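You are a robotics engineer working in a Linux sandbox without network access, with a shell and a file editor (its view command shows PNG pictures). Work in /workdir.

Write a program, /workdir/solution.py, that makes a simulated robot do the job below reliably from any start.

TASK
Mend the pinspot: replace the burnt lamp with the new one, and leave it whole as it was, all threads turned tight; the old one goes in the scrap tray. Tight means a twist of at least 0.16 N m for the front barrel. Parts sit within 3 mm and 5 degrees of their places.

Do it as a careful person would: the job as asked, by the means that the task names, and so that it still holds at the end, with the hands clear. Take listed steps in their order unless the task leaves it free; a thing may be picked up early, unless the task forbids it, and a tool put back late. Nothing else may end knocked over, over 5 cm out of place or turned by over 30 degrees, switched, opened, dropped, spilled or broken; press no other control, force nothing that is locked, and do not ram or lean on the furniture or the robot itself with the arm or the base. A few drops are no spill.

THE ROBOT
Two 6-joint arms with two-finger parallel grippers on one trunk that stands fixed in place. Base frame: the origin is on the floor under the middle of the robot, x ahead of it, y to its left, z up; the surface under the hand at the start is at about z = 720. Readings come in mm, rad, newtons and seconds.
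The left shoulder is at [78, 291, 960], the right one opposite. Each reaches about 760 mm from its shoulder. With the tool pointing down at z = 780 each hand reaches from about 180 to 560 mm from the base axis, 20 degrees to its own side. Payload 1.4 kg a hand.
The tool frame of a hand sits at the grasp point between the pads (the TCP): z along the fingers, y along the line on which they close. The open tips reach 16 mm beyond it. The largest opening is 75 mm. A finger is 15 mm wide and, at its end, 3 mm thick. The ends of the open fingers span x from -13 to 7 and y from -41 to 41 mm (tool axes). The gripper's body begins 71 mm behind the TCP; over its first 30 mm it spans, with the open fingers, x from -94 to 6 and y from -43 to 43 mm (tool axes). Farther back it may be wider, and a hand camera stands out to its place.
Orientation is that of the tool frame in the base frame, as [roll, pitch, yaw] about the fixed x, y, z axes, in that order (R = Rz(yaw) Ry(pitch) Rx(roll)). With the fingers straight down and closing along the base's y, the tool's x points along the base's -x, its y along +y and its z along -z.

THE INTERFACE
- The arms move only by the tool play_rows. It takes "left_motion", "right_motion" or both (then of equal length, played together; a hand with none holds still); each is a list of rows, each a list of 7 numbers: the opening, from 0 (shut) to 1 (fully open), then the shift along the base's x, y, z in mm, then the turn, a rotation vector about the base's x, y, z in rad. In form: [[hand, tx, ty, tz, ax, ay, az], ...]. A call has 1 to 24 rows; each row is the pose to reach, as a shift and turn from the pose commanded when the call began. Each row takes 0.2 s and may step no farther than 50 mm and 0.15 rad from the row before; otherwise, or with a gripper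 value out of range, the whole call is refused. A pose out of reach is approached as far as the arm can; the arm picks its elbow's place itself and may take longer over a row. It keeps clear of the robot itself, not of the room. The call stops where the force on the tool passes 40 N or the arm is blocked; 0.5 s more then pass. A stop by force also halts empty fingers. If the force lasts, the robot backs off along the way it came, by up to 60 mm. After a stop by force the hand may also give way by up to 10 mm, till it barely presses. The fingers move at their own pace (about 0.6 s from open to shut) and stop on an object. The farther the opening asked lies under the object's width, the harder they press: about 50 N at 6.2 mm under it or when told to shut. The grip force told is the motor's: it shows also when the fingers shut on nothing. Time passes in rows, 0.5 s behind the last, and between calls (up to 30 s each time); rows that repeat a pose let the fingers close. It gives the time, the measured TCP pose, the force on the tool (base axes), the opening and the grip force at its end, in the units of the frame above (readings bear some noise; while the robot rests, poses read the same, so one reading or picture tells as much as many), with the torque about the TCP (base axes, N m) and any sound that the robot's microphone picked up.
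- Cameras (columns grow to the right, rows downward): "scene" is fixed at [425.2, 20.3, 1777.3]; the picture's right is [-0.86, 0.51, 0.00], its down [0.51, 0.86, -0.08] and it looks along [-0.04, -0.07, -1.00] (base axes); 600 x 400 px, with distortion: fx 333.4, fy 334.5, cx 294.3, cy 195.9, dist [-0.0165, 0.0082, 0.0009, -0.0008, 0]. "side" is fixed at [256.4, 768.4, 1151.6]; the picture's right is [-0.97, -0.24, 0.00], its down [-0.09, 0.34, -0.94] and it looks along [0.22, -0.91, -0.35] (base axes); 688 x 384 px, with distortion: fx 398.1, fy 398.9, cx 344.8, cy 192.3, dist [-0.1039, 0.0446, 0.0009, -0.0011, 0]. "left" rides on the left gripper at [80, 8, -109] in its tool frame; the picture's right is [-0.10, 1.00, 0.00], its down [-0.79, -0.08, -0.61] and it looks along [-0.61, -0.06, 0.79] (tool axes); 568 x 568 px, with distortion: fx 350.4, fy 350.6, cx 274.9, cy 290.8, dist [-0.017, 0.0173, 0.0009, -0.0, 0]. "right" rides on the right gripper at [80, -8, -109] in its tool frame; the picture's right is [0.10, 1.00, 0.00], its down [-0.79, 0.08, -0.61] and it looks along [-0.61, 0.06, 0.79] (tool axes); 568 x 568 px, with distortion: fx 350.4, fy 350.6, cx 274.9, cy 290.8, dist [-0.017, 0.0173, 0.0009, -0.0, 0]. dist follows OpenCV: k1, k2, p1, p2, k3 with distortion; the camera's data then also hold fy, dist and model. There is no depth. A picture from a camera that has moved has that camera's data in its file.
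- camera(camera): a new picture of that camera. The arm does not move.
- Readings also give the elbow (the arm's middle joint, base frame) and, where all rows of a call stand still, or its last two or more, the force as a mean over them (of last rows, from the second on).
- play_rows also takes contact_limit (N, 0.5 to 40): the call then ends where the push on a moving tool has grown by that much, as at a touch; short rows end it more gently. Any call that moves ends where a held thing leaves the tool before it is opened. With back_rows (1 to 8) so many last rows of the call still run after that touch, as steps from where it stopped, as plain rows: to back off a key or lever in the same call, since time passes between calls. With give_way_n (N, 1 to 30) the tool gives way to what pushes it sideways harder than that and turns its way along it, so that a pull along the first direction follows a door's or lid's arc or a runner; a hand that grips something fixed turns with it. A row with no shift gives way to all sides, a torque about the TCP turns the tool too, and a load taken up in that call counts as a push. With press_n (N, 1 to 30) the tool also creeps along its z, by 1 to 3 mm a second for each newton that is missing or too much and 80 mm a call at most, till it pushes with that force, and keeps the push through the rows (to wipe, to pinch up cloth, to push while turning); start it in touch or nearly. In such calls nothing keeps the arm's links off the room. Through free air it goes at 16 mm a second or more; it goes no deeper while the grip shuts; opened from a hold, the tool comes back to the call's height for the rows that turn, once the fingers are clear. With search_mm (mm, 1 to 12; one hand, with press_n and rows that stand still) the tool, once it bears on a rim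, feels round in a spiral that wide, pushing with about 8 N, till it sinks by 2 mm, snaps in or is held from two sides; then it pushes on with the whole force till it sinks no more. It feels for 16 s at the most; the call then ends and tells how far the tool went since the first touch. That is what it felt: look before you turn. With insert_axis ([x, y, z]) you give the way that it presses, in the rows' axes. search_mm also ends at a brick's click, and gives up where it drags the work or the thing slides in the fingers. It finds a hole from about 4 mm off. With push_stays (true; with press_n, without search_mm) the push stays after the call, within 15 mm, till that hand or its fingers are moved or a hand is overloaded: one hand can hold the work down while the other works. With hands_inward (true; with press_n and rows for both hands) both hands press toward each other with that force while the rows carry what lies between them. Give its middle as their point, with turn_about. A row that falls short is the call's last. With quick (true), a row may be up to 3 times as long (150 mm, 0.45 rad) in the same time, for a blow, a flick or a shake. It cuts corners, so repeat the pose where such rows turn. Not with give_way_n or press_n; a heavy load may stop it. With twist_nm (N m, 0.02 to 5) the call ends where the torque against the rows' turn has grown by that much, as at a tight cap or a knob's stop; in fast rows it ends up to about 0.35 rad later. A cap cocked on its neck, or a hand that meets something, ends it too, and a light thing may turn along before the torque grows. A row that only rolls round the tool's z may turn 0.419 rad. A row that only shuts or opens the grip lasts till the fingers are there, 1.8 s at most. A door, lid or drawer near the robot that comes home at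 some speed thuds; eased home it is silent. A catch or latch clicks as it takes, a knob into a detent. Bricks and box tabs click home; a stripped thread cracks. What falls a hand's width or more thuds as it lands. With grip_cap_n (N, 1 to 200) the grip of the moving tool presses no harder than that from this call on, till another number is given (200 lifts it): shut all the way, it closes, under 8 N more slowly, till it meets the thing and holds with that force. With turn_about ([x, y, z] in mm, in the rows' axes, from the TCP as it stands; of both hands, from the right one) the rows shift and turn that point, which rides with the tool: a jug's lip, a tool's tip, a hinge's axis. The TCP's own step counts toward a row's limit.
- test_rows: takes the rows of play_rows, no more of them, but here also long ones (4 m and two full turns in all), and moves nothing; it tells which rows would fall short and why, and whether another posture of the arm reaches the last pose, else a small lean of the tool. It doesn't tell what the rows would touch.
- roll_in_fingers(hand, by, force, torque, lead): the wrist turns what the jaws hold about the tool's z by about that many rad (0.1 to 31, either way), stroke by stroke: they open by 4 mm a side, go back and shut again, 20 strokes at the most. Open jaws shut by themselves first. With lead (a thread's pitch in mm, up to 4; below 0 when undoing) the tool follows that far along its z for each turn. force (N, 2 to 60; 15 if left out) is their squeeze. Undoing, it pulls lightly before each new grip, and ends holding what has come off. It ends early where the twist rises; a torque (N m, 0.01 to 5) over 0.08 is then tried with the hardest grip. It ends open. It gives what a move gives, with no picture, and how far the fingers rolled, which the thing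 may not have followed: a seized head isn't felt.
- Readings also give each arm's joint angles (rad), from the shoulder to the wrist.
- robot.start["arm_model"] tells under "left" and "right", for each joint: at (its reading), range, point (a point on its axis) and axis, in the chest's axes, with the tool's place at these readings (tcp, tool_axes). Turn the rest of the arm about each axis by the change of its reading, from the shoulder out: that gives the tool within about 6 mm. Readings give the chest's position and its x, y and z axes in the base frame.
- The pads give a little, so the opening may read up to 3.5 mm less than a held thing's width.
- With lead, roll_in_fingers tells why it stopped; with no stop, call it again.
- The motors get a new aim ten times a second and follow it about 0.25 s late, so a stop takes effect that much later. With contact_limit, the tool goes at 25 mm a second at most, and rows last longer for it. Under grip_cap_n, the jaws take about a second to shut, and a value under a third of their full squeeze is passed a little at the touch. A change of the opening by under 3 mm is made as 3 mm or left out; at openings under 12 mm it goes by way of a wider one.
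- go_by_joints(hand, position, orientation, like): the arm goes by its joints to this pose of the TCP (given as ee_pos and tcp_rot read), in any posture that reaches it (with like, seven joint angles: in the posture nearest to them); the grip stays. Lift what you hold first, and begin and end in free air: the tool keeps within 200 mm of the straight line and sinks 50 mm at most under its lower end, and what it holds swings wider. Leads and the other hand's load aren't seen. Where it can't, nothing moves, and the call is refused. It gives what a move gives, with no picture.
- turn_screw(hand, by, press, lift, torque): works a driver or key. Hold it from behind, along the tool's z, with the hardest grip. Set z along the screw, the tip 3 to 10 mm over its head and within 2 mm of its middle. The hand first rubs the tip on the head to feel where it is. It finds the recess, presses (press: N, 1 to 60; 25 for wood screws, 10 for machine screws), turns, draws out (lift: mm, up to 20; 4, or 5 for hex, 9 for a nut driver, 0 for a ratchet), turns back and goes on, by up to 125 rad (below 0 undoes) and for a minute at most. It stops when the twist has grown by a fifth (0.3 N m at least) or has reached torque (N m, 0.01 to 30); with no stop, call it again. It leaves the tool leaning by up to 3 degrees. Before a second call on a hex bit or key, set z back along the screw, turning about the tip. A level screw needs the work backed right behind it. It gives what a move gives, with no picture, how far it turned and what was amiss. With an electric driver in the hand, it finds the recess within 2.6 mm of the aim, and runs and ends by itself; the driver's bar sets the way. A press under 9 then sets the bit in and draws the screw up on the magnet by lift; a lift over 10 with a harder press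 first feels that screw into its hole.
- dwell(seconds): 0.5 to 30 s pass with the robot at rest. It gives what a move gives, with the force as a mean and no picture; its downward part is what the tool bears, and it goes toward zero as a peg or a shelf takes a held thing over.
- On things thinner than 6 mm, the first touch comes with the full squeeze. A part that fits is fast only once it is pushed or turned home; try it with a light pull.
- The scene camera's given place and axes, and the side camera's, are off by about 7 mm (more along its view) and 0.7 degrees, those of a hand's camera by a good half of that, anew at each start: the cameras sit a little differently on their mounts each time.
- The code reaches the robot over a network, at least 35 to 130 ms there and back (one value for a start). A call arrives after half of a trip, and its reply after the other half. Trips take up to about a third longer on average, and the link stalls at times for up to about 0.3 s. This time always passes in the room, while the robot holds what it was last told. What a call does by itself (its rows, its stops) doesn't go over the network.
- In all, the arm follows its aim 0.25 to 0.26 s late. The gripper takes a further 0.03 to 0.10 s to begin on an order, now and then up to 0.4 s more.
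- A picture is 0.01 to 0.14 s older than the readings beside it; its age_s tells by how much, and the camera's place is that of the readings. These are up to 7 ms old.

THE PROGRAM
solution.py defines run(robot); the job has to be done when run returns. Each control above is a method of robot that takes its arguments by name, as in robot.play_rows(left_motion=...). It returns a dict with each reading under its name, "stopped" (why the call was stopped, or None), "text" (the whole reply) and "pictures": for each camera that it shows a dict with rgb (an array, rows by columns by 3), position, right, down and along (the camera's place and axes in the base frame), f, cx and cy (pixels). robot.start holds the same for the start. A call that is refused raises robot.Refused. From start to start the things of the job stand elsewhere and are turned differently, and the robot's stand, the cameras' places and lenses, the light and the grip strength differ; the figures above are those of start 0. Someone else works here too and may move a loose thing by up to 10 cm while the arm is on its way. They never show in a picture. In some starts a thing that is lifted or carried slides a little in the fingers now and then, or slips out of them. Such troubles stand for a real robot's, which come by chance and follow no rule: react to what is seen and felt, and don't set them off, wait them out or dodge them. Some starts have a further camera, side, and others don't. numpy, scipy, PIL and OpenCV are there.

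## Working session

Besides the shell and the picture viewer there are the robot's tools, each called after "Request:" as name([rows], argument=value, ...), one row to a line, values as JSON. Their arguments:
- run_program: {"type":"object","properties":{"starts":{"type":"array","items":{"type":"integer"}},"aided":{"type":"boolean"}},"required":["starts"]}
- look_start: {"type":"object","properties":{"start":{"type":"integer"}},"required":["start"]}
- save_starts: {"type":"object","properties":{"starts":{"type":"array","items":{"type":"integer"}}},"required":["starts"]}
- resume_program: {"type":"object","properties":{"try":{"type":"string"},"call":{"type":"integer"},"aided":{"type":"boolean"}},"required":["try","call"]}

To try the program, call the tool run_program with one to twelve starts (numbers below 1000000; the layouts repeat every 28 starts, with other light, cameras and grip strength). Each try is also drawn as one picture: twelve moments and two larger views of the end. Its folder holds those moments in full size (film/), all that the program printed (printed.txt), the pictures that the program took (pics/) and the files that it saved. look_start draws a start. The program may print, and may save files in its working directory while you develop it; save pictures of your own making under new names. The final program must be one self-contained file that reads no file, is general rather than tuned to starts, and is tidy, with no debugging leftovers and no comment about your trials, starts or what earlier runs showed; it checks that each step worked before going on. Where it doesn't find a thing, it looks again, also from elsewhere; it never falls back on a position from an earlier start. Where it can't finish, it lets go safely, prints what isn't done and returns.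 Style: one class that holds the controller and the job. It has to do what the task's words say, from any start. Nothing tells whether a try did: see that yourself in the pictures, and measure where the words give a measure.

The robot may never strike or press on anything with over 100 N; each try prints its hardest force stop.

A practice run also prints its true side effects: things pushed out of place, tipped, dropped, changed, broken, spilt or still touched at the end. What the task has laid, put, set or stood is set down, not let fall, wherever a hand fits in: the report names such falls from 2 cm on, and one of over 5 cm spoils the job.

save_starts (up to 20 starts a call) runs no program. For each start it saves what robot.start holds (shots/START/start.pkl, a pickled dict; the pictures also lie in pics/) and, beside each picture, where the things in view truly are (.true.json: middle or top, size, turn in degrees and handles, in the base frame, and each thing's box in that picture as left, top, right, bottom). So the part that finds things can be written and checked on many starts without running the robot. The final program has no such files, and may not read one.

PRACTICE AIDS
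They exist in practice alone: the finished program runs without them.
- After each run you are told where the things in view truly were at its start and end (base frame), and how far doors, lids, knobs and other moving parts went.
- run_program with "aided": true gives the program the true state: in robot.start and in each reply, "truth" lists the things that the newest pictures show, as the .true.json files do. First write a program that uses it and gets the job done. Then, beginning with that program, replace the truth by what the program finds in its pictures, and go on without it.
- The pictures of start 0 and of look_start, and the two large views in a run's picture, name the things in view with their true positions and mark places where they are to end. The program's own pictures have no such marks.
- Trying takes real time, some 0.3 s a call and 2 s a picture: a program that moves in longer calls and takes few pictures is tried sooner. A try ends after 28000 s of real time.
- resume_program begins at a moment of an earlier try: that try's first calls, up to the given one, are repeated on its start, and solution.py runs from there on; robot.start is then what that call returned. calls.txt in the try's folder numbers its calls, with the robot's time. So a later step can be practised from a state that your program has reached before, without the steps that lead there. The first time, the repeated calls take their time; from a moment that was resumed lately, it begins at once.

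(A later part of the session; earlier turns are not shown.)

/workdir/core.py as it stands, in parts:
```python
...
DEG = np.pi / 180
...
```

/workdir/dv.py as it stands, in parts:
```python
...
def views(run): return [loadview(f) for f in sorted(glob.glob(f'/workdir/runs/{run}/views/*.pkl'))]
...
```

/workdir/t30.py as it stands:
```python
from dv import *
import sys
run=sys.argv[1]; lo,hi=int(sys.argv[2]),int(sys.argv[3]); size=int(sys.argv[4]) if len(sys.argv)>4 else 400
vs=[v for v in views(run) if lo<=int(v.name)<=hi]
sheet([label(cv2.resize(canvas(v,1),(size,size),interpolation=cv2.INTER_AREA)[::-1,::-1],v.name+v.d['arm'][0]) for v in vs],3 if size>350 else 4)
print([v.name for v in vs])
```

View /workdir/v/a.png

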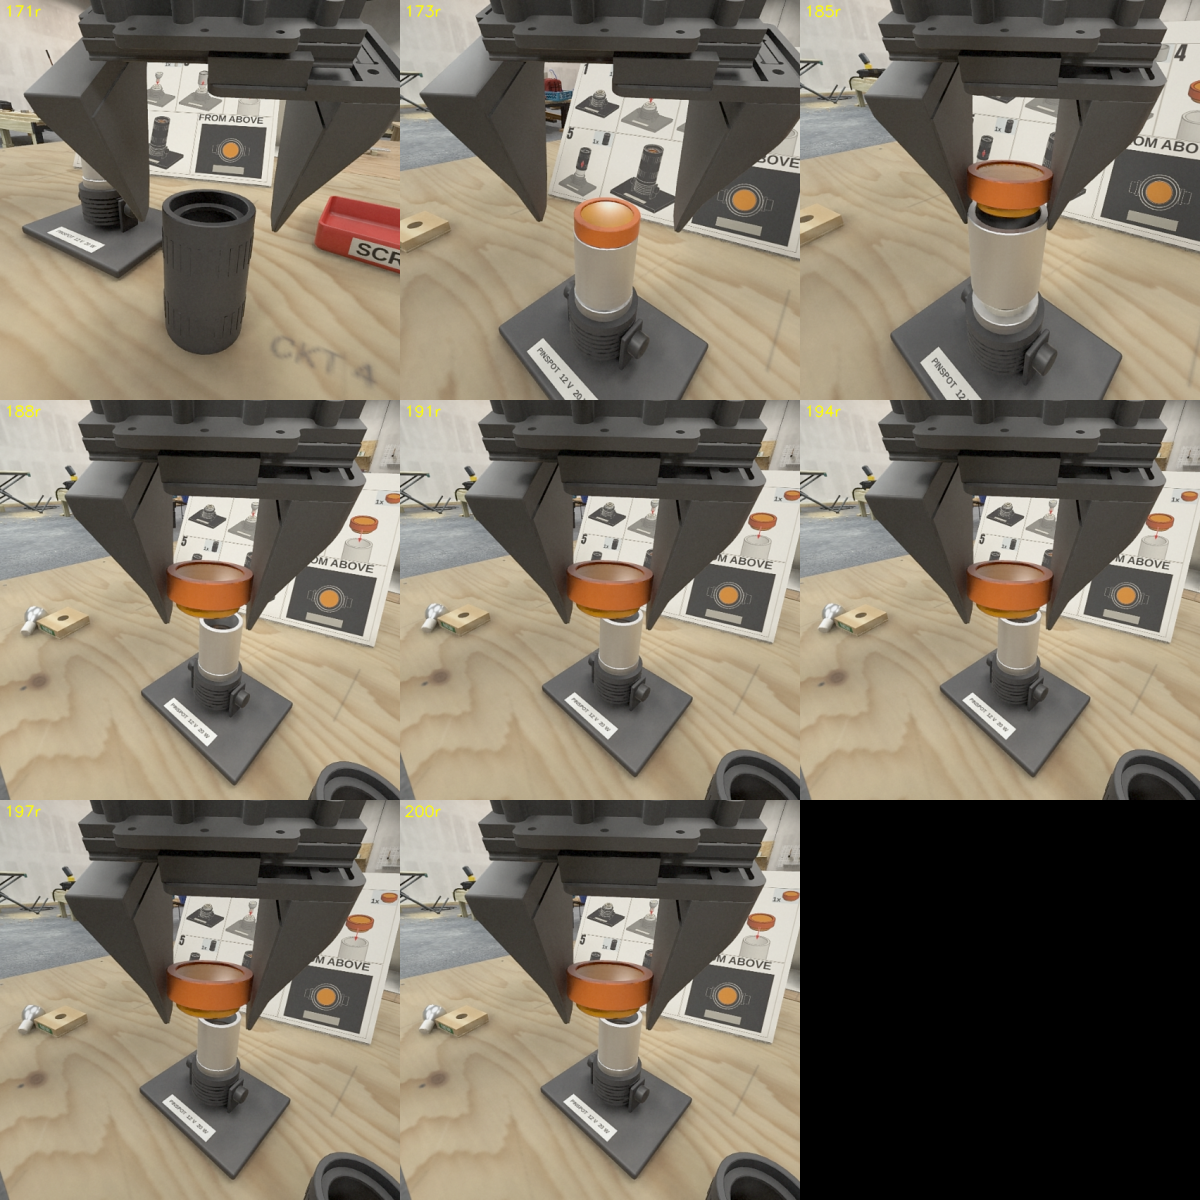

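```bash
cd /workdir; cat > t31.py <<'E'
from dv import *
import sys
run=sys.argv[1]; lo,hi=int(sys.argv[2]),int(sys.argv[3]); names=sys.argv[4:]
for v in views(run):
    if lo<=int(v.name)<=hi:
        p,R=v.tool; print(v.name,v.d['arm'],'tcp',p.round(1),'lean',round(np.arccos(-R[2,2])/DEG),'open',v.opening,[(n[:6],v.d['truth'][n]['centre'],v.d['truth'][n]['tilt']) for n in names if n in v.d['truth']])
E
python3 t31.py 036_start27 170 190 'lens tube' 'amber filter lens' 'pinspot body'; for s in 13 15 16 19 7 14 17; do grep -B1 "state \['burnt lamp'\] held \[None, 'lens" runs/036_start$s/log.txt | head -1; done; cat runs/036_start13/log.txt | sed -n 18,200p | cut -c1-200 | grep -v "lower\|restroke"
```

```text
171 right tcp [ 415.7 -145.7  819.6] lean 31 open 72.2 [('lens t', [506.0, 31.0, 817.0], 0), ('amber ', [507.0, 31.0, 848.0], 0), ('pinspo', [505.0, 30.0, 758.0], 0)]
173 right tcp [466.9   2.5 881.2] lean 26 open 75.1 [('lens t', [506.0, 31.0, 817.0], 0), ('amber ', [507.0, 31.0, 848.0], 0), ('pinspo', [505.0, 30.0, 758.0], 0)]
185 right tcp [483.8  17.3 868.3] lean 24 open 43.7 [('lens t', [504.0, 30.0, 832.0], 0), ('amber ', [506.0, 31.0, 872.0], 8), ('pinspo', [505.0, 30.0, 758.0], 0)]
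188 right tcp [401.2 -36.4 919.2] lean 25 open 43.4 [('lens t', [505.0, 30.0, 817.0], 0), ('amber ', [423.0, -23.0, 926.0], 6), ('pinspo', [505.0, 30.0, 758.0], 0)]
[186 t380 c19]   lifted 21.9 0.86 [ 4.5  0.2 19.7] [-24.    0.2 -52. ]
[185 t362 c20]   lifted 16.2 0.88 [ 6.9  0.2 25.5] [-24.   -0.1 -52. ]
[181 t357 c18]   lifted 16.1 0.88 [11.9  0.5 23.9] [-24.9   0.  -51.6]
[183 t377 c20]   lifted 17.2 0.98 [ 7.9  0.4 23.1] [-23.4  -0.1 -52.3]
[178 t349 c18]   lifted 16.8 0.9 [ 8.7  0.3 25.1] [-24.4   0.  -51.8]
[176 t361 c18]   lifted 19.9 0.93 [ 5.4  0.2 20.2] [-24.7  -0.  -51.7]
[160 t322 c17]   pull 11.9 [ 0.4  0.2 -1.8] 54.9
[163 t327 c17]   lifted 42.3 0.85 [21.2  0.3 47.8] [-20.6  -0.3 -53.5]
[163 t327 c17] state ['burnt lamp', 'lens tube'] held [None, 'front barrel'] scrapped False tight False
[171 t343 c18] state ['burnt lamp', 'lens tube'] held [None, None] scrapped False tight False
[180 t360 c19]   lifted 14.0 0.89 [12.   0.2 25.6] [-24.7  -0.  -51.7]
[182 t362 c19]   lifted 14.2 0.93 [12.   0.2 25.6] [-24.6  -0.  -51.7]
[184 t363 c19]   lifted 14.2 0.93 [12.   0.2 25.6] [-24.7   0.  -51.7]
Setback: the lens tube does not come clear.
[195 t383 c20] state ['burnt lamp'] held [None, None] scrapped False tight False
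[211 t421 c20]   hold [-32, 34, 13] -60 45 [ 6.5 -6.8 -3.9] [-1.5  1.4 10.1]
[212 t423 c20]   unplug 0.6 [ 1.3  0.7 -4.3] 33.1
[213 t425 c21]   unplug 1.4 [ 1.4  1.1 -7.5] 33.1
[214 t427 c21]   unplug 2.1 [ 3.1  1.6 -9.5] 33.1
     215 heard pop
[215 t429 c21]   unplug 44.1 [ 0.4 -1.  -0.7] 33.1
[220 t438 c21]   lifted 34.2 0.93 [19.6  0.4 34.8] [-30.2  -0.5 -48.7]
[220 t438 c21] state [] held [None, 'burnt lamp'] scrapped False tight False
[232 t466 c23]   scrapped (array([ 426.6, -343.1,  725.7]), np.float64(1.14)) True
[232 t466 c23] state [] held [None, None] scrapped True tight False
[241 t489 c23] state [] held ['new lamp', None] scrapped True tight False
[244 t497 c24]   line up [ -4.3  -1.1 108.8] grasp 0.79 [31.6 -1.2 33.7] [-41.4   0.9 -39.6] pin 0.81 94 [504.7 -70.8 720.9] [ 0.2 -0.1]
[246 t500 c24]   line up [ 2.   0.1 92.6] grasp 0.85 [31.1 -1.4 34.3] [-39.    1.8 -41.9] pin 0.81 93 [503.8 -71.4 720.8] [ 0.3 -0.2]
     257 heard snap
[257 t520 c24]   plug 57.8 [-4.1  2.6  9.7] 33.1 True
[259 t526 c25]   pull 3.7 [-1.7  1.3 -6. ] 33.0
[263 t533 c25]   seated 0.75 59 0.4 0.68
[263 t533 c25] state ['new lamp'] held [None, None] scrapped True tight False
[273 t556 c25] state ['new lamp'] held [None, 'lens tube'] scrapped True tight False
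[275 t560 c26]   line up [  4.1  -4.4 142. ] grasp 0.9 [10.7  0.1 25.3] [-23.9   0.2 -52.1] pin 0.9 116 [502.6 -70.2 720.6] [0.1 0.1]
[277 t563 c26]   line up [  2.3   1.8 131.7] grasp 0.96 [10.7  0.1 25.5] [-24.    0.3 -52. ] pin 0.92 122 [502.6 -70.4 720. ] [0.1 0.2]
[295 t590 c26]   seated 0.64 95 1.5 0.88
[295 t590 c26] state ['new lamp', 'lens tube'] held [None, None] scrapped True tight False
[303 t607 c27] state ['new lamp', 'lens tube'] held [None, 'front barrel'] scrapped True tight False
      304 TRUTH scrap tray [450.0, -357.0, 736.0] -> [454.0, -366.0, 736.0] tilt 0
Setback: the right arm was stopped in row 8 (right hand): the held thing left the tool; the commanded pose is now the measured one.
[307 t614 c27]   fell back? 0.22 20 -1.3 0.16
[311 t621 c28] state ['new lamp', 'lens tube'] held [None, None] scrapped True tight False
Setback: the right hand finds no way to grip the front barrel.
Setback: the right hand finds no way to grip the front barrel.
Setback: the right hand finds no way to grip the front barrel.
Setback: the right hand finds no way to grip the front barrel.
```

```bash
cd /workdir; python3 t31.py 036_start13 160 330 'front barrel' 'scrap tray' 'burnt lamp'| cut -c1-220; python3 t30.py 036_start13 296 330; sed -n 296,312p runs/036_start13/calls.txt
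```

```text
163 right tcp [511.2 -66.1 952.8] lean 27 open 54.9 [('front ', [514.0, -65.0, 944.0], 3), ('scrap ', [450.0, -357.0, 736.0], 0)]
165 right tcp [ 382.7 -202.7  816. ] lean 21 open 54.1 [('front ', [385.0, -199.0, 809.0], 3), ('scrap ', [450.0, -357.0, 736.0], 0)]
171 right tcp [ 368.6 -208.4  827.6] lean 25 open 72.0 [('front ', [384.0, -201.0, 766.0], 0), ('scrap ', [450.0, -357.0, 736.0], 0)]
173 right tcp [479.9 -84.5 879.4] lean 26 open 75.0 [('front ', [384.0, -201.0, 766.0], 0), ('scrap ', [450.0, -357.0, 736.0], 0)]
180 right tcp [499.6 -71.9 869.3] lean 23 open 44.5 [('front ', [384.0, -201.0, 766.0], 0), ('scrap ', [450.0, -357.0, 736.0], 0), ('burnt ', [505.0, -70.0, 804.0], 0)]
182 right tcp [499.6 -71.8 869.5] lean 24 open 44.5 [('front ', [384.0, -201.0, 766.0], 0), ('scrap ', [450.0, -357.0, 736.0], 0), ('burnt ', [505.0, -70.0, 804.0], 0)]
184 right tcp [499.7 -71.8 869.6] lean 24 open 44.5 [('front ', [384.0, -201.0, 766.0], 0), ('scrap ', [450.0, -357.0, 736.0], 0), ('burnt ', [505.0, -70.0, 804.0], 0)]
187 right tcp [ 407.7 -113.7  908.8] lean 24 open 44.5 [('front ', [384.0, -201.0, 766.0], 0), ('scrap ', [450.0, -357.0, 736.0], 0), ('burnt ', [505.0, -70.0, 804.0], 0)]
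189 right tcp [ 568.9 -227.9  791.8] lean 26 open 44.5 [('front ', [384.0, -201.0, 766.0], 0), ('scrap ', [450.0, -357.0, 736.0], 0), ('burnt ', [505.0, -70.0, 804.0], 0)]
195 right tcp [ 557.6 -232.2  801.9] lean 26 open 62.4 [('front ', [384.0, -201.0, 766.0], 0), ('scrap ', [450.0, -357.0, 736.0], 0), ('burnt ', [505.0, -70.0, 804.0], 0)]
197 right tcp [ 478.7 -100.8  874.6] lean 33 open 75.0 [('front ', [384.0, -201.0, 766.0], 0), ('scrap ', [450.0, -357.0, 736.0], 0), ('burnt ', [505.0, -70.0, 804.0], 0)]
220 right tcp [499.4 -71.5 870.5] lean 33 open 33.1 [('front ', [384.0, -201.0, 766.0], 0), ('scrap ', [450.0, -357.0, 736.0], 0), ('burnt ', [502.0, -69.0, 853.0], 3)]
224 right tcp [ 393.2 -346.3  887.2] lean 6 open 33.1 [('front ', [384.0, -201.0, 766.0], 0), ('scrap ', [450.0, -357.0, 736.0], 0), ('burnt ', [392.0, -340.0, 872.0], 29)]
226 right tcp [ 440.7 -378.6  793. ] lean 28 open 33.1 [('front ', [384.0, -201.0, 766.0], 0), ('scrap ', [450.0, -357.0, 736.0], 0), ('burnt ', [444.0, -362.0, 782.0], 63)]
232 right tcp [ 444.5 -389.8  801.9] lean 29 open 51.1 [('front ', [384.0, -201.0, 766.0], 0), ('scrap ', [450.0, -357.0, 736.0], 0), ('burnt ', [442.0, -356.0, 738.0], 75)]
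236 left tcp [327.2  68.5 794.8] lean 28 open 74.9 [('front ', [384.0, -201.0, 766.0], 0), ('scrap ', [450.0, -357.0, 736.0], 0), ('burnt ', [442.0, -356.0, 738.0], 75)]
244 left tcp [498.2 -68.8 876.9] lean 48 open 33.1 [('front ', [384.0, -201.0, 766.0], 0), ('scrap ', [450.0, -357.0, 736.0], 0), ('burnt ', [442.0, -356.0, 738.0], 75)]
246 left tcp [503.6 -69.2 860.6] lean 46 open 33.1 [('front ', [384.0, -201.0, 766.0], 0), ('scrap ', [450.0, -357.0, 736.0], 0), ('burnt ', [442.0, -356.0, 738.0], 75)]
263 left tcp [486.8 -57.6 877.7] lean 43 open 51.0 [('front ', [384.0, -201.0, 766.0], 0), ('scrap ', [450.0, -357.0, 736.0], 0), ('burnt ', [442.0, -356.0, 738.0], 75)]
266 right tcp [ 544.1 -234.9  807.5] lean 25 open 75.0 [('front ', [384.0, -201.0, 766.0], 0), ('scrap ', [450.0, -357.0, 736.0], 0), ('burnt ', [442.0, -356.0, 738.0], 75)]
275 right tcp [506.7 -75.  890.4] lean 25 open 44.5 [('front ', [384.0, -201.0, 766.0], 0), ('scrap ', [450.0, -357.0, 736.0], 0), ('burnt ', [442.0, -356.0, 738.0], 75)]
277 right tcp [504.3 -69.1 879.7] lean 25 open 44.5 [('front ', [384.0, -201.0, 766.0], 0), ('scrap ', [450.0, -357.0, 736.0], 0), ('burnt ', [442.0, -356.0, 738.0], 75)]
295 right tcp [493.5 -76.  873.7] lean 26 open 62.4 [('front ', [384.0, -201.0, 766.0], 0), ('scrap ', [450.0, -357.0, 736.0], 0), ('burnt ', [442.0, -356.0, 738.0], 75)]
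297 right tcp [ 356.  -210.7  840.3] lean 26 open 75.0 [('front ', [384.0, -201.0, 766.0], 0), ('scrap ', [450.0, -357.0, 736.0], 0), ('burnt ', [442.0, -356.0, 738.0], 75)]
307 right tcp [435.6 -99.6 890.4] lean 25 open 0.0 [('front ', [486.0, -181.0, 748.0], 90), ('scrap ', [454.0, -366.0, 736.0], 0), ('burnt ', [445.0, -362.0, 738.0], 75)]
309 right tcp [ 309.  -148.8  947.1] lean 10 open 0.0 [('front ', [486.0, -181.0, 748.0], 90), ('scrap ', [454.0, -366.0, 736.0], 0), ('burnt ', [445.0, -362.0, 738.0], 75)]
311 right tcp [ 404.7 -172.3  858.2] lean 5 open 0.0 [('front ', [486.0, -181.0, 748.0], 90), ('scrap ', [454.0, -366.0, 736.0], 0), ('burnt ', [445.0, -362.0, 738.0], 75)]
314 right tcp [434.9 -99.4 886.9] lean 24 open 0.0 [('front ', [486.0, -181.0, 748.0], 90), ('scrap ', [454.0, -366.0, 736.0], 0), ('burnt ', [445.0, -362.0, 738.0], 75)]
317 right tcp [434.6 -98.8 887.8] lean 24 open 0.0 [('front ', [486.0, -181.0, 748.0], 90), ('scrap ', [454.0, -366.0, 736.0], 0), ('burnt ', [445.0, -362.0, 738.0], 75)]
320 right tcp [435.8 -98.6 887.8] lean 25 open 0.0 [('front ', [486.0, -181.0, 748.0], 90), ('scrap ', [454.0, -366.0, 736.0], 0), ('burnt ', [445.0, -362.0, 738.0], 75)]
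['297', '307', '309', '311', '314', '317', '320']
296 595.1 s play_rows
297 595.1 s camera
298 597.8 s play_rows
299 600.5 s play_rows
300 601.7 s play_rows
301 602.9 s play_rows
302 604.6 s play_rows
303 607.2 s play_rows
304 610.3 s play_rows
305 611.2 s play_rows
306 614.1 s play_rows
307 614.1 s camera
308 617.3 s play_rows
309 617.3 s camera
310 620.8 s play_rows
311 621.0 s camera
312 622.4 s play_rows
```

View /workdir/v/a.png

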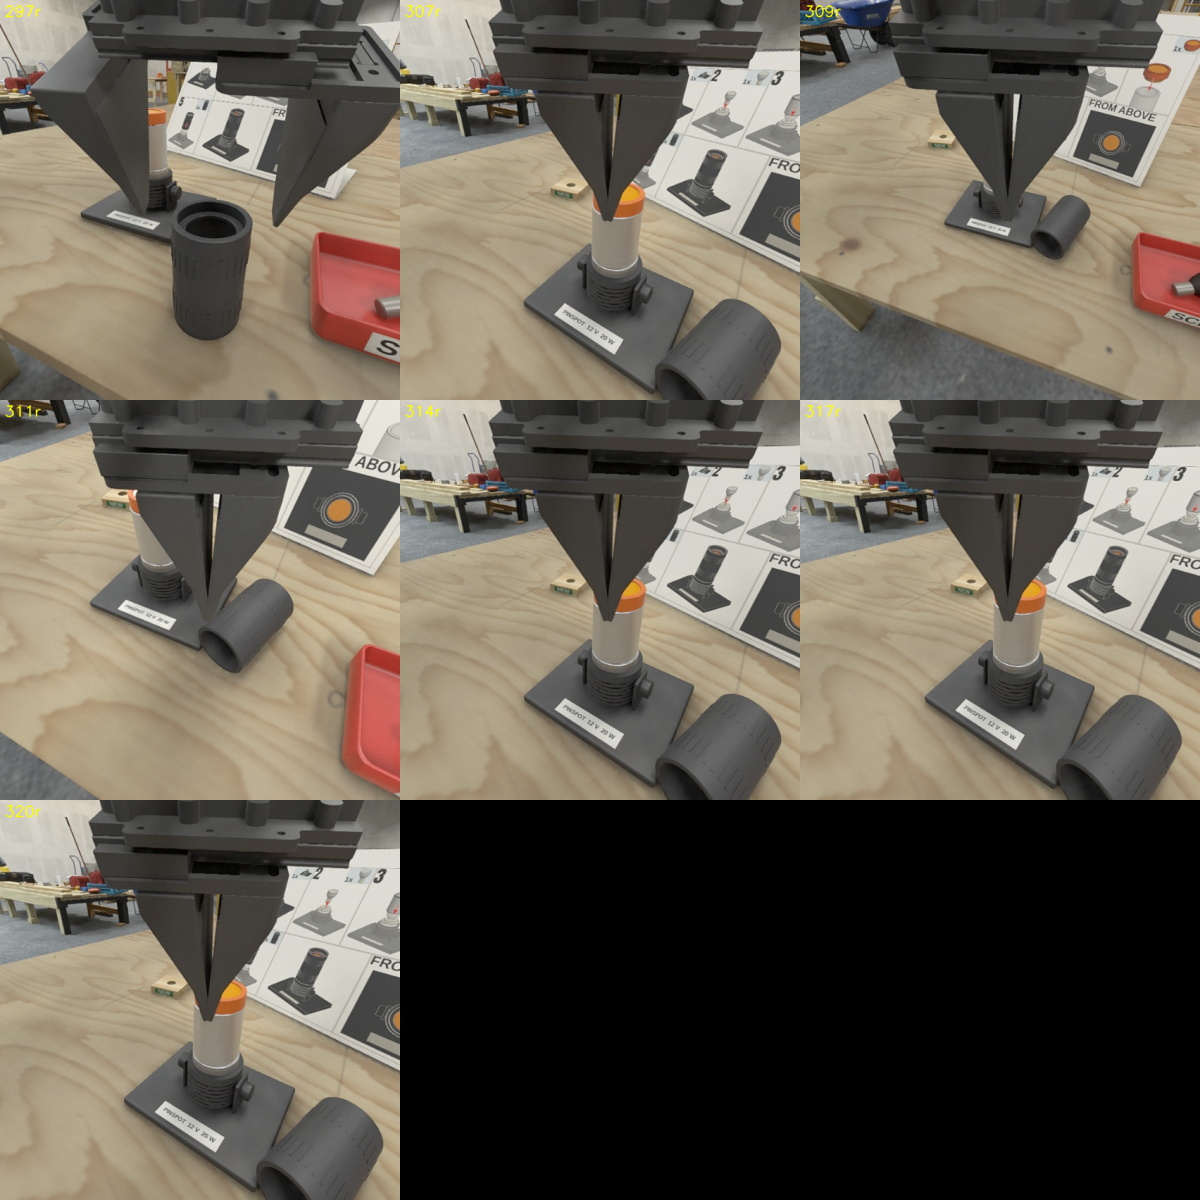

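```bash
cd /workdir; python3 t31.py 036_start16 30 60 'new lamp' 'lamp block' 'pinspot body'| cut -c1-220;  python3 t31.py 036_start16 230 330 'new lamp' 'lamp block' 'pinspot body'| cut -c1-220; python3 t30.py 036_start16 236 330 500; sed -n '/pop/,$p' runs/036_start19/log.txt | cut -c1-200 | head -90
```

```text
031 left tcp [421.8 -16.1 915. ] lean 27 open 75.0 [('new la', [509.0, 201.0, 734.0], 75), ('lamp b', [422.0, 317.0, 729.0], 0), ('pinspo', [455.0, -20.0, 758.0], 0)]
033 left tcp [308.5 149.1 950.6] lean 11 open 75.0 [('new la', [509.0, 201.0, 734.0], 75), ('lamp b', [422.0, 317.0, 729.0], 0), ('pinspo', [455.0, -20.0, 758.0], 0)]
035 left tcp [256.3 318.  948.7] lean 10 open 75.0 [('new la', [509.0, 201.0, 734.0], 75), ('lamp b', [422.0, 317.0, 729.0], 0), ('pinspo', [455.0, -20.0, 758.0], 0)]
037 left tcp [433.6 294.3 948.2] lean 10 open 75.0 [('new la', [509.0, 201.0, 734.0], 75), ('lamp b', [422.0, 317.0, 729.0], 0), ('pinspo', [455.0, -20.0, 758.0], 0)]
039 left tcp [456.7  98.9 948. ] lean 10 open 75.0 [('new la', [509.0, 201.0, 734.0], 75), ('lamp b', [422.0, 317.0, 729.0], 0), ('pinspo', [455.0, -20.0, 758.0], 0)]
041 left tcp [305.4 149.3 944.9] lean 9 open 75.0 [('new la', [509.0, 201.0, 734.0], 75), ('lamp b', [422.0, 317.0, 729.0], 0), ('pinspo', [455.0, -20.0, 758.0], 0)]
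043 left tcp [456.9 217.3 835.9] lean 6 open 75.0 [('new la', [509.0, 201.0, 734.0], 75), ('lamp b', [422.0, 317.0, 729.0], 0), ('pinspo', [455.0, -20.0, 758.0], 0)]
046 right tcp [ 299.9 -300.4  929.4] lean 5 open 75.0 [('new la', [509.0, 201.0, 734.0], 75), ('lamp b', [422.0, 317.0, 729.0], 0), ('pinspo', [455.0, -20.0, 758.0], 0)]
048 right tcp [ 300.6 -300.8  929.5] lean 5 open 0.0 [('new la', [509.0, 201.0, 734.0], 75), ('lamp b', [422.0, 317.0, 729.0], 0), ('pinspo', [455.0, -20.0, 758.0], 0)]
050 right tcp [ 300.1 -297.2  930. ] lean 5 open 37.9 [('new la', [509.0, 201.0, 734.0], 75), ('lamp b', [422.0, 317.0, 729.0], 0), ('pinspo', [455.0, -20.0, 758.0], 0)]
052 right tcp [ 299.1 -302.7  929.8] lean 5 open 75.0 [('new la', [509.0, 201.0, 734.0], 75), ('lamp b', [422.0, 317.0, 729.0], 0), ('pinspo', [455.0, -20.0, 758.0], 0)]
054 right tcp [342.1 -91.5 911.8] lean 20 open 75.0 [('new la', [509.0, 201.0, 734.0], 75), ('lamp b', [422.0, 317.0, 729.0], 0), ('pinspo', [455.0, -20.0, 758.0], 0)]
056 right tcp [ 435.9 -107.7  900.5] lean 12 open 75.0 [('new la', [509.0, 201.0, 734.0], 75), ('lamp b', [422.0, 317.0, 729.0], 0), ('pinspo', [455.0, -20.0, 758.0], 0)]
058 right tcp [ 442.6 -102.1  855.2] lean 32 open 75.0 [('new la', [509.0, 201.0, 734.0], 75), ('lamp b', [422.0, 317.0, 729.0], 0), ('pinspo', [455.0, -20.0, 758.0], 0)]
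060 right tcp [375.7 -68.8 841.9] lean 48 open 75.0 [('new la', [509.0, 201.0, 734.0], 75), ('lamp b', [422.0, 317.0, 729.0], 0), ('pinspo', [455.0, -20.0, 758.0], 0)]
234 right tcp [ 474.9 -228.1  803.3] lean 28 open 51.4 [('new la', [509.0, 201.0, 734.0], 75), ('lamp b', [422.0, 317.0, 729.0], 0), ('pinspo', [455.0, -20.0, 758.0], 0)]
237 left tcp [515.8 137.6 783.4] lean 24 open 74.8 [('new la', [509.0, 201.0, 734.0], 75), ('lamp b', [422.0, 317.0, 729.0], 0), ('pinspo', [455.0, -20.0, 758.0], 0)]
['237']
     207 heard pop
[207 t417 c19]   unplug 47.2 [ 1.1  0.3 -0.4] 33.2
[212 t426 c19]   lifted 42.4 0.89 [23.6  0.4 36.9] [-30.5  -0.4 -48.5]
[212 t426 c19] state [] held [None, 'burnt lamp'] scrapped False tight False
[226 t458 c21]   scrapped (array([ 440. , -430.9,  723.1]), np.float64(1.06)) True
[226 t458 c21] state [] held [None, None] scrapped True tight False
[234 t478 c22] state [] held ['new lamp', None] scrapped True tight False
[237 t486 c23]   line up [  3.9  10.  109. ] grasp 0.76 [27.  -0.1 35. ] [-40.   0. -41.] pin 0.83 98 [ 491.3 -132.3  721.1] [ 0.4 -0.1]
[239 t489 c23]   line up [ 1.  -1.2 94.9] grasp 0.8 [26.5 -0.  34.9] [-38.5  -0.1 -42.5] pin 0.82 104 [ 490.9 -132.4  721.5] [ 0.3 -0.2]
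Setback: the left arm does not reach [ 495. -136.  847.].
[249 t510 c25] state [] held [None, None] scrapped True tight False
[258 t526 c26] state [] held ['new lamp', None] scrapped True tight False
[260 t531 c26]   line up [ -2.   -0.2 100.2] grasp 0.72 [29.  -0.5 33.7] [-37.6   0.7 -43.2] pin 0.82 97 [ 492.7 -131.1  722.1] [ 0.3 -0.1]
[262 t534 c27]   line up [  2.8  -2.6 103. ] grasp 0.76 [28.9 -0.5 34.5] [-38.6   0.8 -42.3] pin 0.84 103 [ 492.1 -131.4  721.3] [ 0.3 -0.2]
[266 t541 c27]     lower 9.3 lag 7.1 drift [ 1.8 -0.5] [-0.3  0.8  0.3]
[267 t542 c27]     lower 6.0 lag 9.7 drift [ 2.8 -0.2] [-0.2  0.2  1.3]
[268 t544 c27]     lower -1.1 lag 8.6 drift [ 0.3 -0.2] [-0.1  0.4  0.6]
[269 t546 c27]     lower -1.5 lag 14.2 drift [ 0.4 -0.4] [-3.4  2.9  4.4]
[272 t550 c27]   line up [ 4.3 -2.8 98.1] grasp 0.79 [29.2 -0.5 35.2] [-40.2   0.7 -40.8] pin 0.82 102 [ 491.2 -132.2  721.4] [ 0.3 -0.2]
[276 t558 c27]     lower 6.2 lag 5.5 drift [ 0.1 -0.2] [-0.3  0.1  0.6]
[277 t559 c27]     lower 4.8 lag 10.1 drift [1.9 0.1] [-0.2  1.6  0.5]
[280 t563 c28]   line up [  2.8  -4.  103.8] grasp 0.72 [29.  -0.5 35.5] [-39.9   0.6 -41.1] pin 0.81 96 [ 491.6 -131.4  721.4] [ 0.3 -0.1]
[286 t573 c28]     lower 9.4 lag 7.9 drift [ 1.9 -0.1] [ 0.3  0.  -0.3]
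[287 t575 c28]     lower 8.4 lag 12.9 drift [2.9 0.3] [-0.8 -0.1  0.5]
[290 t579 c28]   line up [  2.5  -0.6 103.9] grasp 0.72 [29.5 -0.4 34.9] [-40.3   0.5 -40.7] pin 0.83 101 [ 491.6 -131.8  721.3] [ 0.4 -0.1]
[296 t589 c28]     lower 9.3 lag 6.0 drift [ 1.8 -0.5] [-0.8  2.   0.1]
[297 t590 c28]     lower 4.8 lag 7.4 drift [ 2.2 -0. ] [-0.9  0.1  0.9]
[298 t592 c28]     lower 0.4 lag 9.1 drift [3.4 0.5] [ 0.3 -0.8  1.6]
[299 t593 c28]     lower 0.4 lag 15.1 drift [ 4.7 -0.4] [ 0.  -0.5  2.2]
[302 t598 c29]   line up [ 2.4 -3.2 96.5] grasp 0.73 [27.8 -0.3 36.5] [-37.3   0.3 -43.5] pin 0.82 99 [ 491.9 -131.3  721.5] [ 0.3 -0.2]
[308 t608 c29]     lower 10.4 lag 7.8 drift [ 3.4 -0.6] [ 1.3 -1.3 -0.7]
[309 t609 c29]     lower 7.2 lag 10.7 drift [2.3 0.1] [ 0.2 -0.1  0.8]
[310 t611 c29]     lower 1.8 lag 11.3 drift [0.3 0.2] [-0.5  0.6  0.4]
[311 t612 c29]     lower 0.3 lag 15.7 drift [1.9 0.3] [-0.9  0.5  1.3]
[314 t617 c29]   line up [  1.8  -0.7 103. ] grasp 0.82 [29.3 -0.3 35.1] [-40.3   0.5 -40.7] pin 0.83 103 [ 491.9 -131.7  721.2] [ 0.3 -0.2]
[319 t626 c29]     lower 8.7 lag 8.2 drift [ 1.8 -0.7] [-1.7  1.2 -0.1]
Setback: the new lamp does not go into its place.
[330 t648 c31] state [] held [None, None] scrapped True tight False
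[340 t664 c32] state [] held ['new lamp', None] scrapped True tight False
[342 t670 c33]   line up [ -2.5   1.  103.4] grasp 0.68 [28.8  0.1 32.3] [-39.8  -0.2 -41.2] pin 0.83 99 [ 492.8 -130.5  721.8] [ 0.3 -0.1]
[344 t672 c33]   line up [  2.4  -1.8 103.1] grasp 0.74 [28.3  0.1 32.8] [-39.1  -0.3 -41.9] pin 0.8 96 [ 492.7 -130.5  721. ] [ 0.4 -0.1]
[349 t680 c33]     lower 4.8 lag 2.5 drift [-1.7 -0.2] [ 0.8 -0.8 -0.1]
[350 t682 c33]     lower 6.0 lag 9.7 drift [ 0.7 -0.1] [-0.9  1.3  0.3]
[353 t686 c33]   line up [  4.2   0.8 102.1] grasp 0.74 [28.5  0.2 32.7] [-39.3  -0.4 -41.7] pin 0.81 101 [ 491.1 -132.3  721.4] [ 0.3 -0.2]
[357 t693 c33]     lower 7.4 lag 6.3 drift [ 1.1 -0.9] [ 0.7 -0.1 -0.7]
[358 t695 c33]     lower 4.7 lag 9.6 drift [ 0.3 -0.2] [-0.5  0.3  1.4]
[359 t696 c33]     lower -0.0 lag 10.8 drift [0.6 0.9] [-0.7  1.9  1. ]
[360 t698 c33]     lower -0.0 lag 16.8 drift [ 3.2 -0.1] [-0.8  2.2  1.8]
[363 t702 c34]   line up [  0.8  -1.6 101.7] grasp 0.7 [28.6  0.1 32.6] [-39.6  -0.4 -41.4] pin 0.84 102 [ 491.5 -131.7  721.4] [ 0.3 -0.2]
[369 t712 c34]     lower 6.4 lag 3.3 drift [-0.2  0.2] [-0.4  0.4 -0.2]
[370 t714 c34]     lower 0.8 lag 3.7 drift [-0.9  0.3] [-0.7  1.6  0.1]
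[371 t715 c34]     lower -5.1 lag 3.8 drift [-0.4  0. ] [-0.9  0.8  1.2]
[372 t717 c34]     lower -10.0 lag 4.9 drift [1.5 0.6] [-1.4  0.8  0.1]
[373 t719 c34]     lower -15.2 lag 9.7 drift [1.5 0.6] [-3.4  2.1  2.5]
[374 t721 c34]     lower -15.7 lag 15.2 drift [1.7 0.3] [-1.8  2.4  4.1]
[375 t723 c34]   plug 59.3 [-3.3  3.4  8. ] 32.9 False
[376 t726 c34]   plug 57.8 [-4.   3.4 11.3] 32.9 False
[377 t728 c34]   plug 56.6 [-7.4  7.2 13. ] 32.9 False
[378 t730 c34]   plug 55.7 [-6.5  5.2 16.4] 32.9 False
[380 t737 c34]   pull 12.0 [-1.9  1.7 -1.6] 32.9
Setback: the new lamp does not snap in.
[393 t760 c35]   plug 56.7 [-0.2 -0.3  2. ] 32.9 False
[394 t762 c35]   plug 56.0 [-1.5  1.2  5.3] 32.9 False
[395 t764 c35]   plug 55.2 [-2.5  1.5  6.7] 32.9 False
[396 t767 c35]   plug 54.4 [-0.6  0.2 11. ] 32.9 False
[397 t769 c35]   plug 53.5 [-2.7  2.6 13.2] 32.9 False
[398 t771 c35]   plug 52.5 [-2.6  1.8 16.2] 32.9 False
[400 t778 c35]   pull 38.3 [ 2.5 -1.2  0.5] 32.9
Setback: the new lamp does not snap in.
[410 t799 c37] state [] held [None, None] scrapped True tight False
[417 t812 c37] state [] held ['new lamp', None] scrapped True tight False
[419 t818 c38]   line up [ -1.8   0.4 105. ] grasp 0.74 [28.8 -0.5 35. ] [-39.3   0.5 -41.7] pin 0.85 99 [ 493.4 -130.6  721.6] [ 0.4 -0.1]
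[421 t820 c38]   line up [ 2.4 -1.1 99.4] grasp 0.8 [29.  -0.5 33.6] [-38.2   0.6 -42.7] pin 0.84 103 [ 492.8 -130.7  721.1] [ 0.3 -0.2]
[426 t828 c38]     lower 8.9 lag 7.3 drift [1.7 0.2] [-2.3  2.8 -0.2]
[427 t830 c38]     lower 7.5 lag 12.0 drift [ 2.5 -0.1] [-2.2  1.   1. ]
[430 t834 c39]   line up [  3.1  -0.5 102.7] grasp 0.79 [28.9 -0.4 32.9] [-37.4   0.6 -43.4] pin 0.81 101 [ 491.7 -131.8  721.3] [ 0.3 -0.2]
[435 t842 c39]     lower 7.8 lag 6.8 drift [ 0.8 -0.1] [-1.   1.2 -0.2]
[436 t844 c39]     lower 6.8 lag 11.9 drift [ 1.9 -0.7] [0.7 0.5 0.8]
[439 t848 c39]   line up [  3.6  -4.7 101.1] grasp 0.76 [28.9 -0.5 34.8] [-40.2   0.9 -40.8] pin 0.85 104 [ 492.  -131.6  721.4] [ 0.3 -0.2]
[444 t857 c39]     lower 9.8 lag 7.1 drift [1.5 0.4] [-1.3  0.4 -0.1]
[445 t858 c39]     lower 7.1 lag 10.4 drift [2.3 0.1] [ 1.5 -0.8  1.1]
[446 t860 c39]     lower 1.6 lag 10.8 drift [1.7 0.2] [-0.6 -0.1  0.3]
[447 t862 c39]     lower -0.2 lag 15.1 drift [ 2.7 -0.1] [-0.2  0.7  1.7]
[450 t866 c40]   line up [  1.7  -0.3 101.4] grasp 0.73 [28.9 -0.4 33.7] [-38.2   0.5 -42.7] pin 0.81 97 [ 491.6 -132.   721.1] [ 0.3 -0.2]
[454 t873 c40]     lower 6.0 lag 5.8 drift [ 0.8 -0.5] [ 0.2 -0.7 -0.2]
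[455 t875 c40]     lower 5.9 lag 11.7 drift [ 3.2 -0.8] [-0.2 -1.   0.4]
[458 t879 c40]   line up [  0.3  -3.8 100.8] grasp 0.79 [28.7 -0.4 35.4] [-39.6   0.6 -41.4] pin 0.82 102 [ 492.6 -130.9  721.2] [ 0.3 -0.2]
[463 t887 c40]     lower 9.1 lag 7.3 drift [ 1.9 -0.3] [0.9 0.3 0.2]
[464 t889 c40]     lower 5.2 lag 9.4 drift [ 1.1 -0.2] [-0.8  0.5  0.9]
[465 t890 c40]     lower 0.6 lag 10.7 drift [ 0.1 -0.6] [ 0.1 -0.3  0.5]
```

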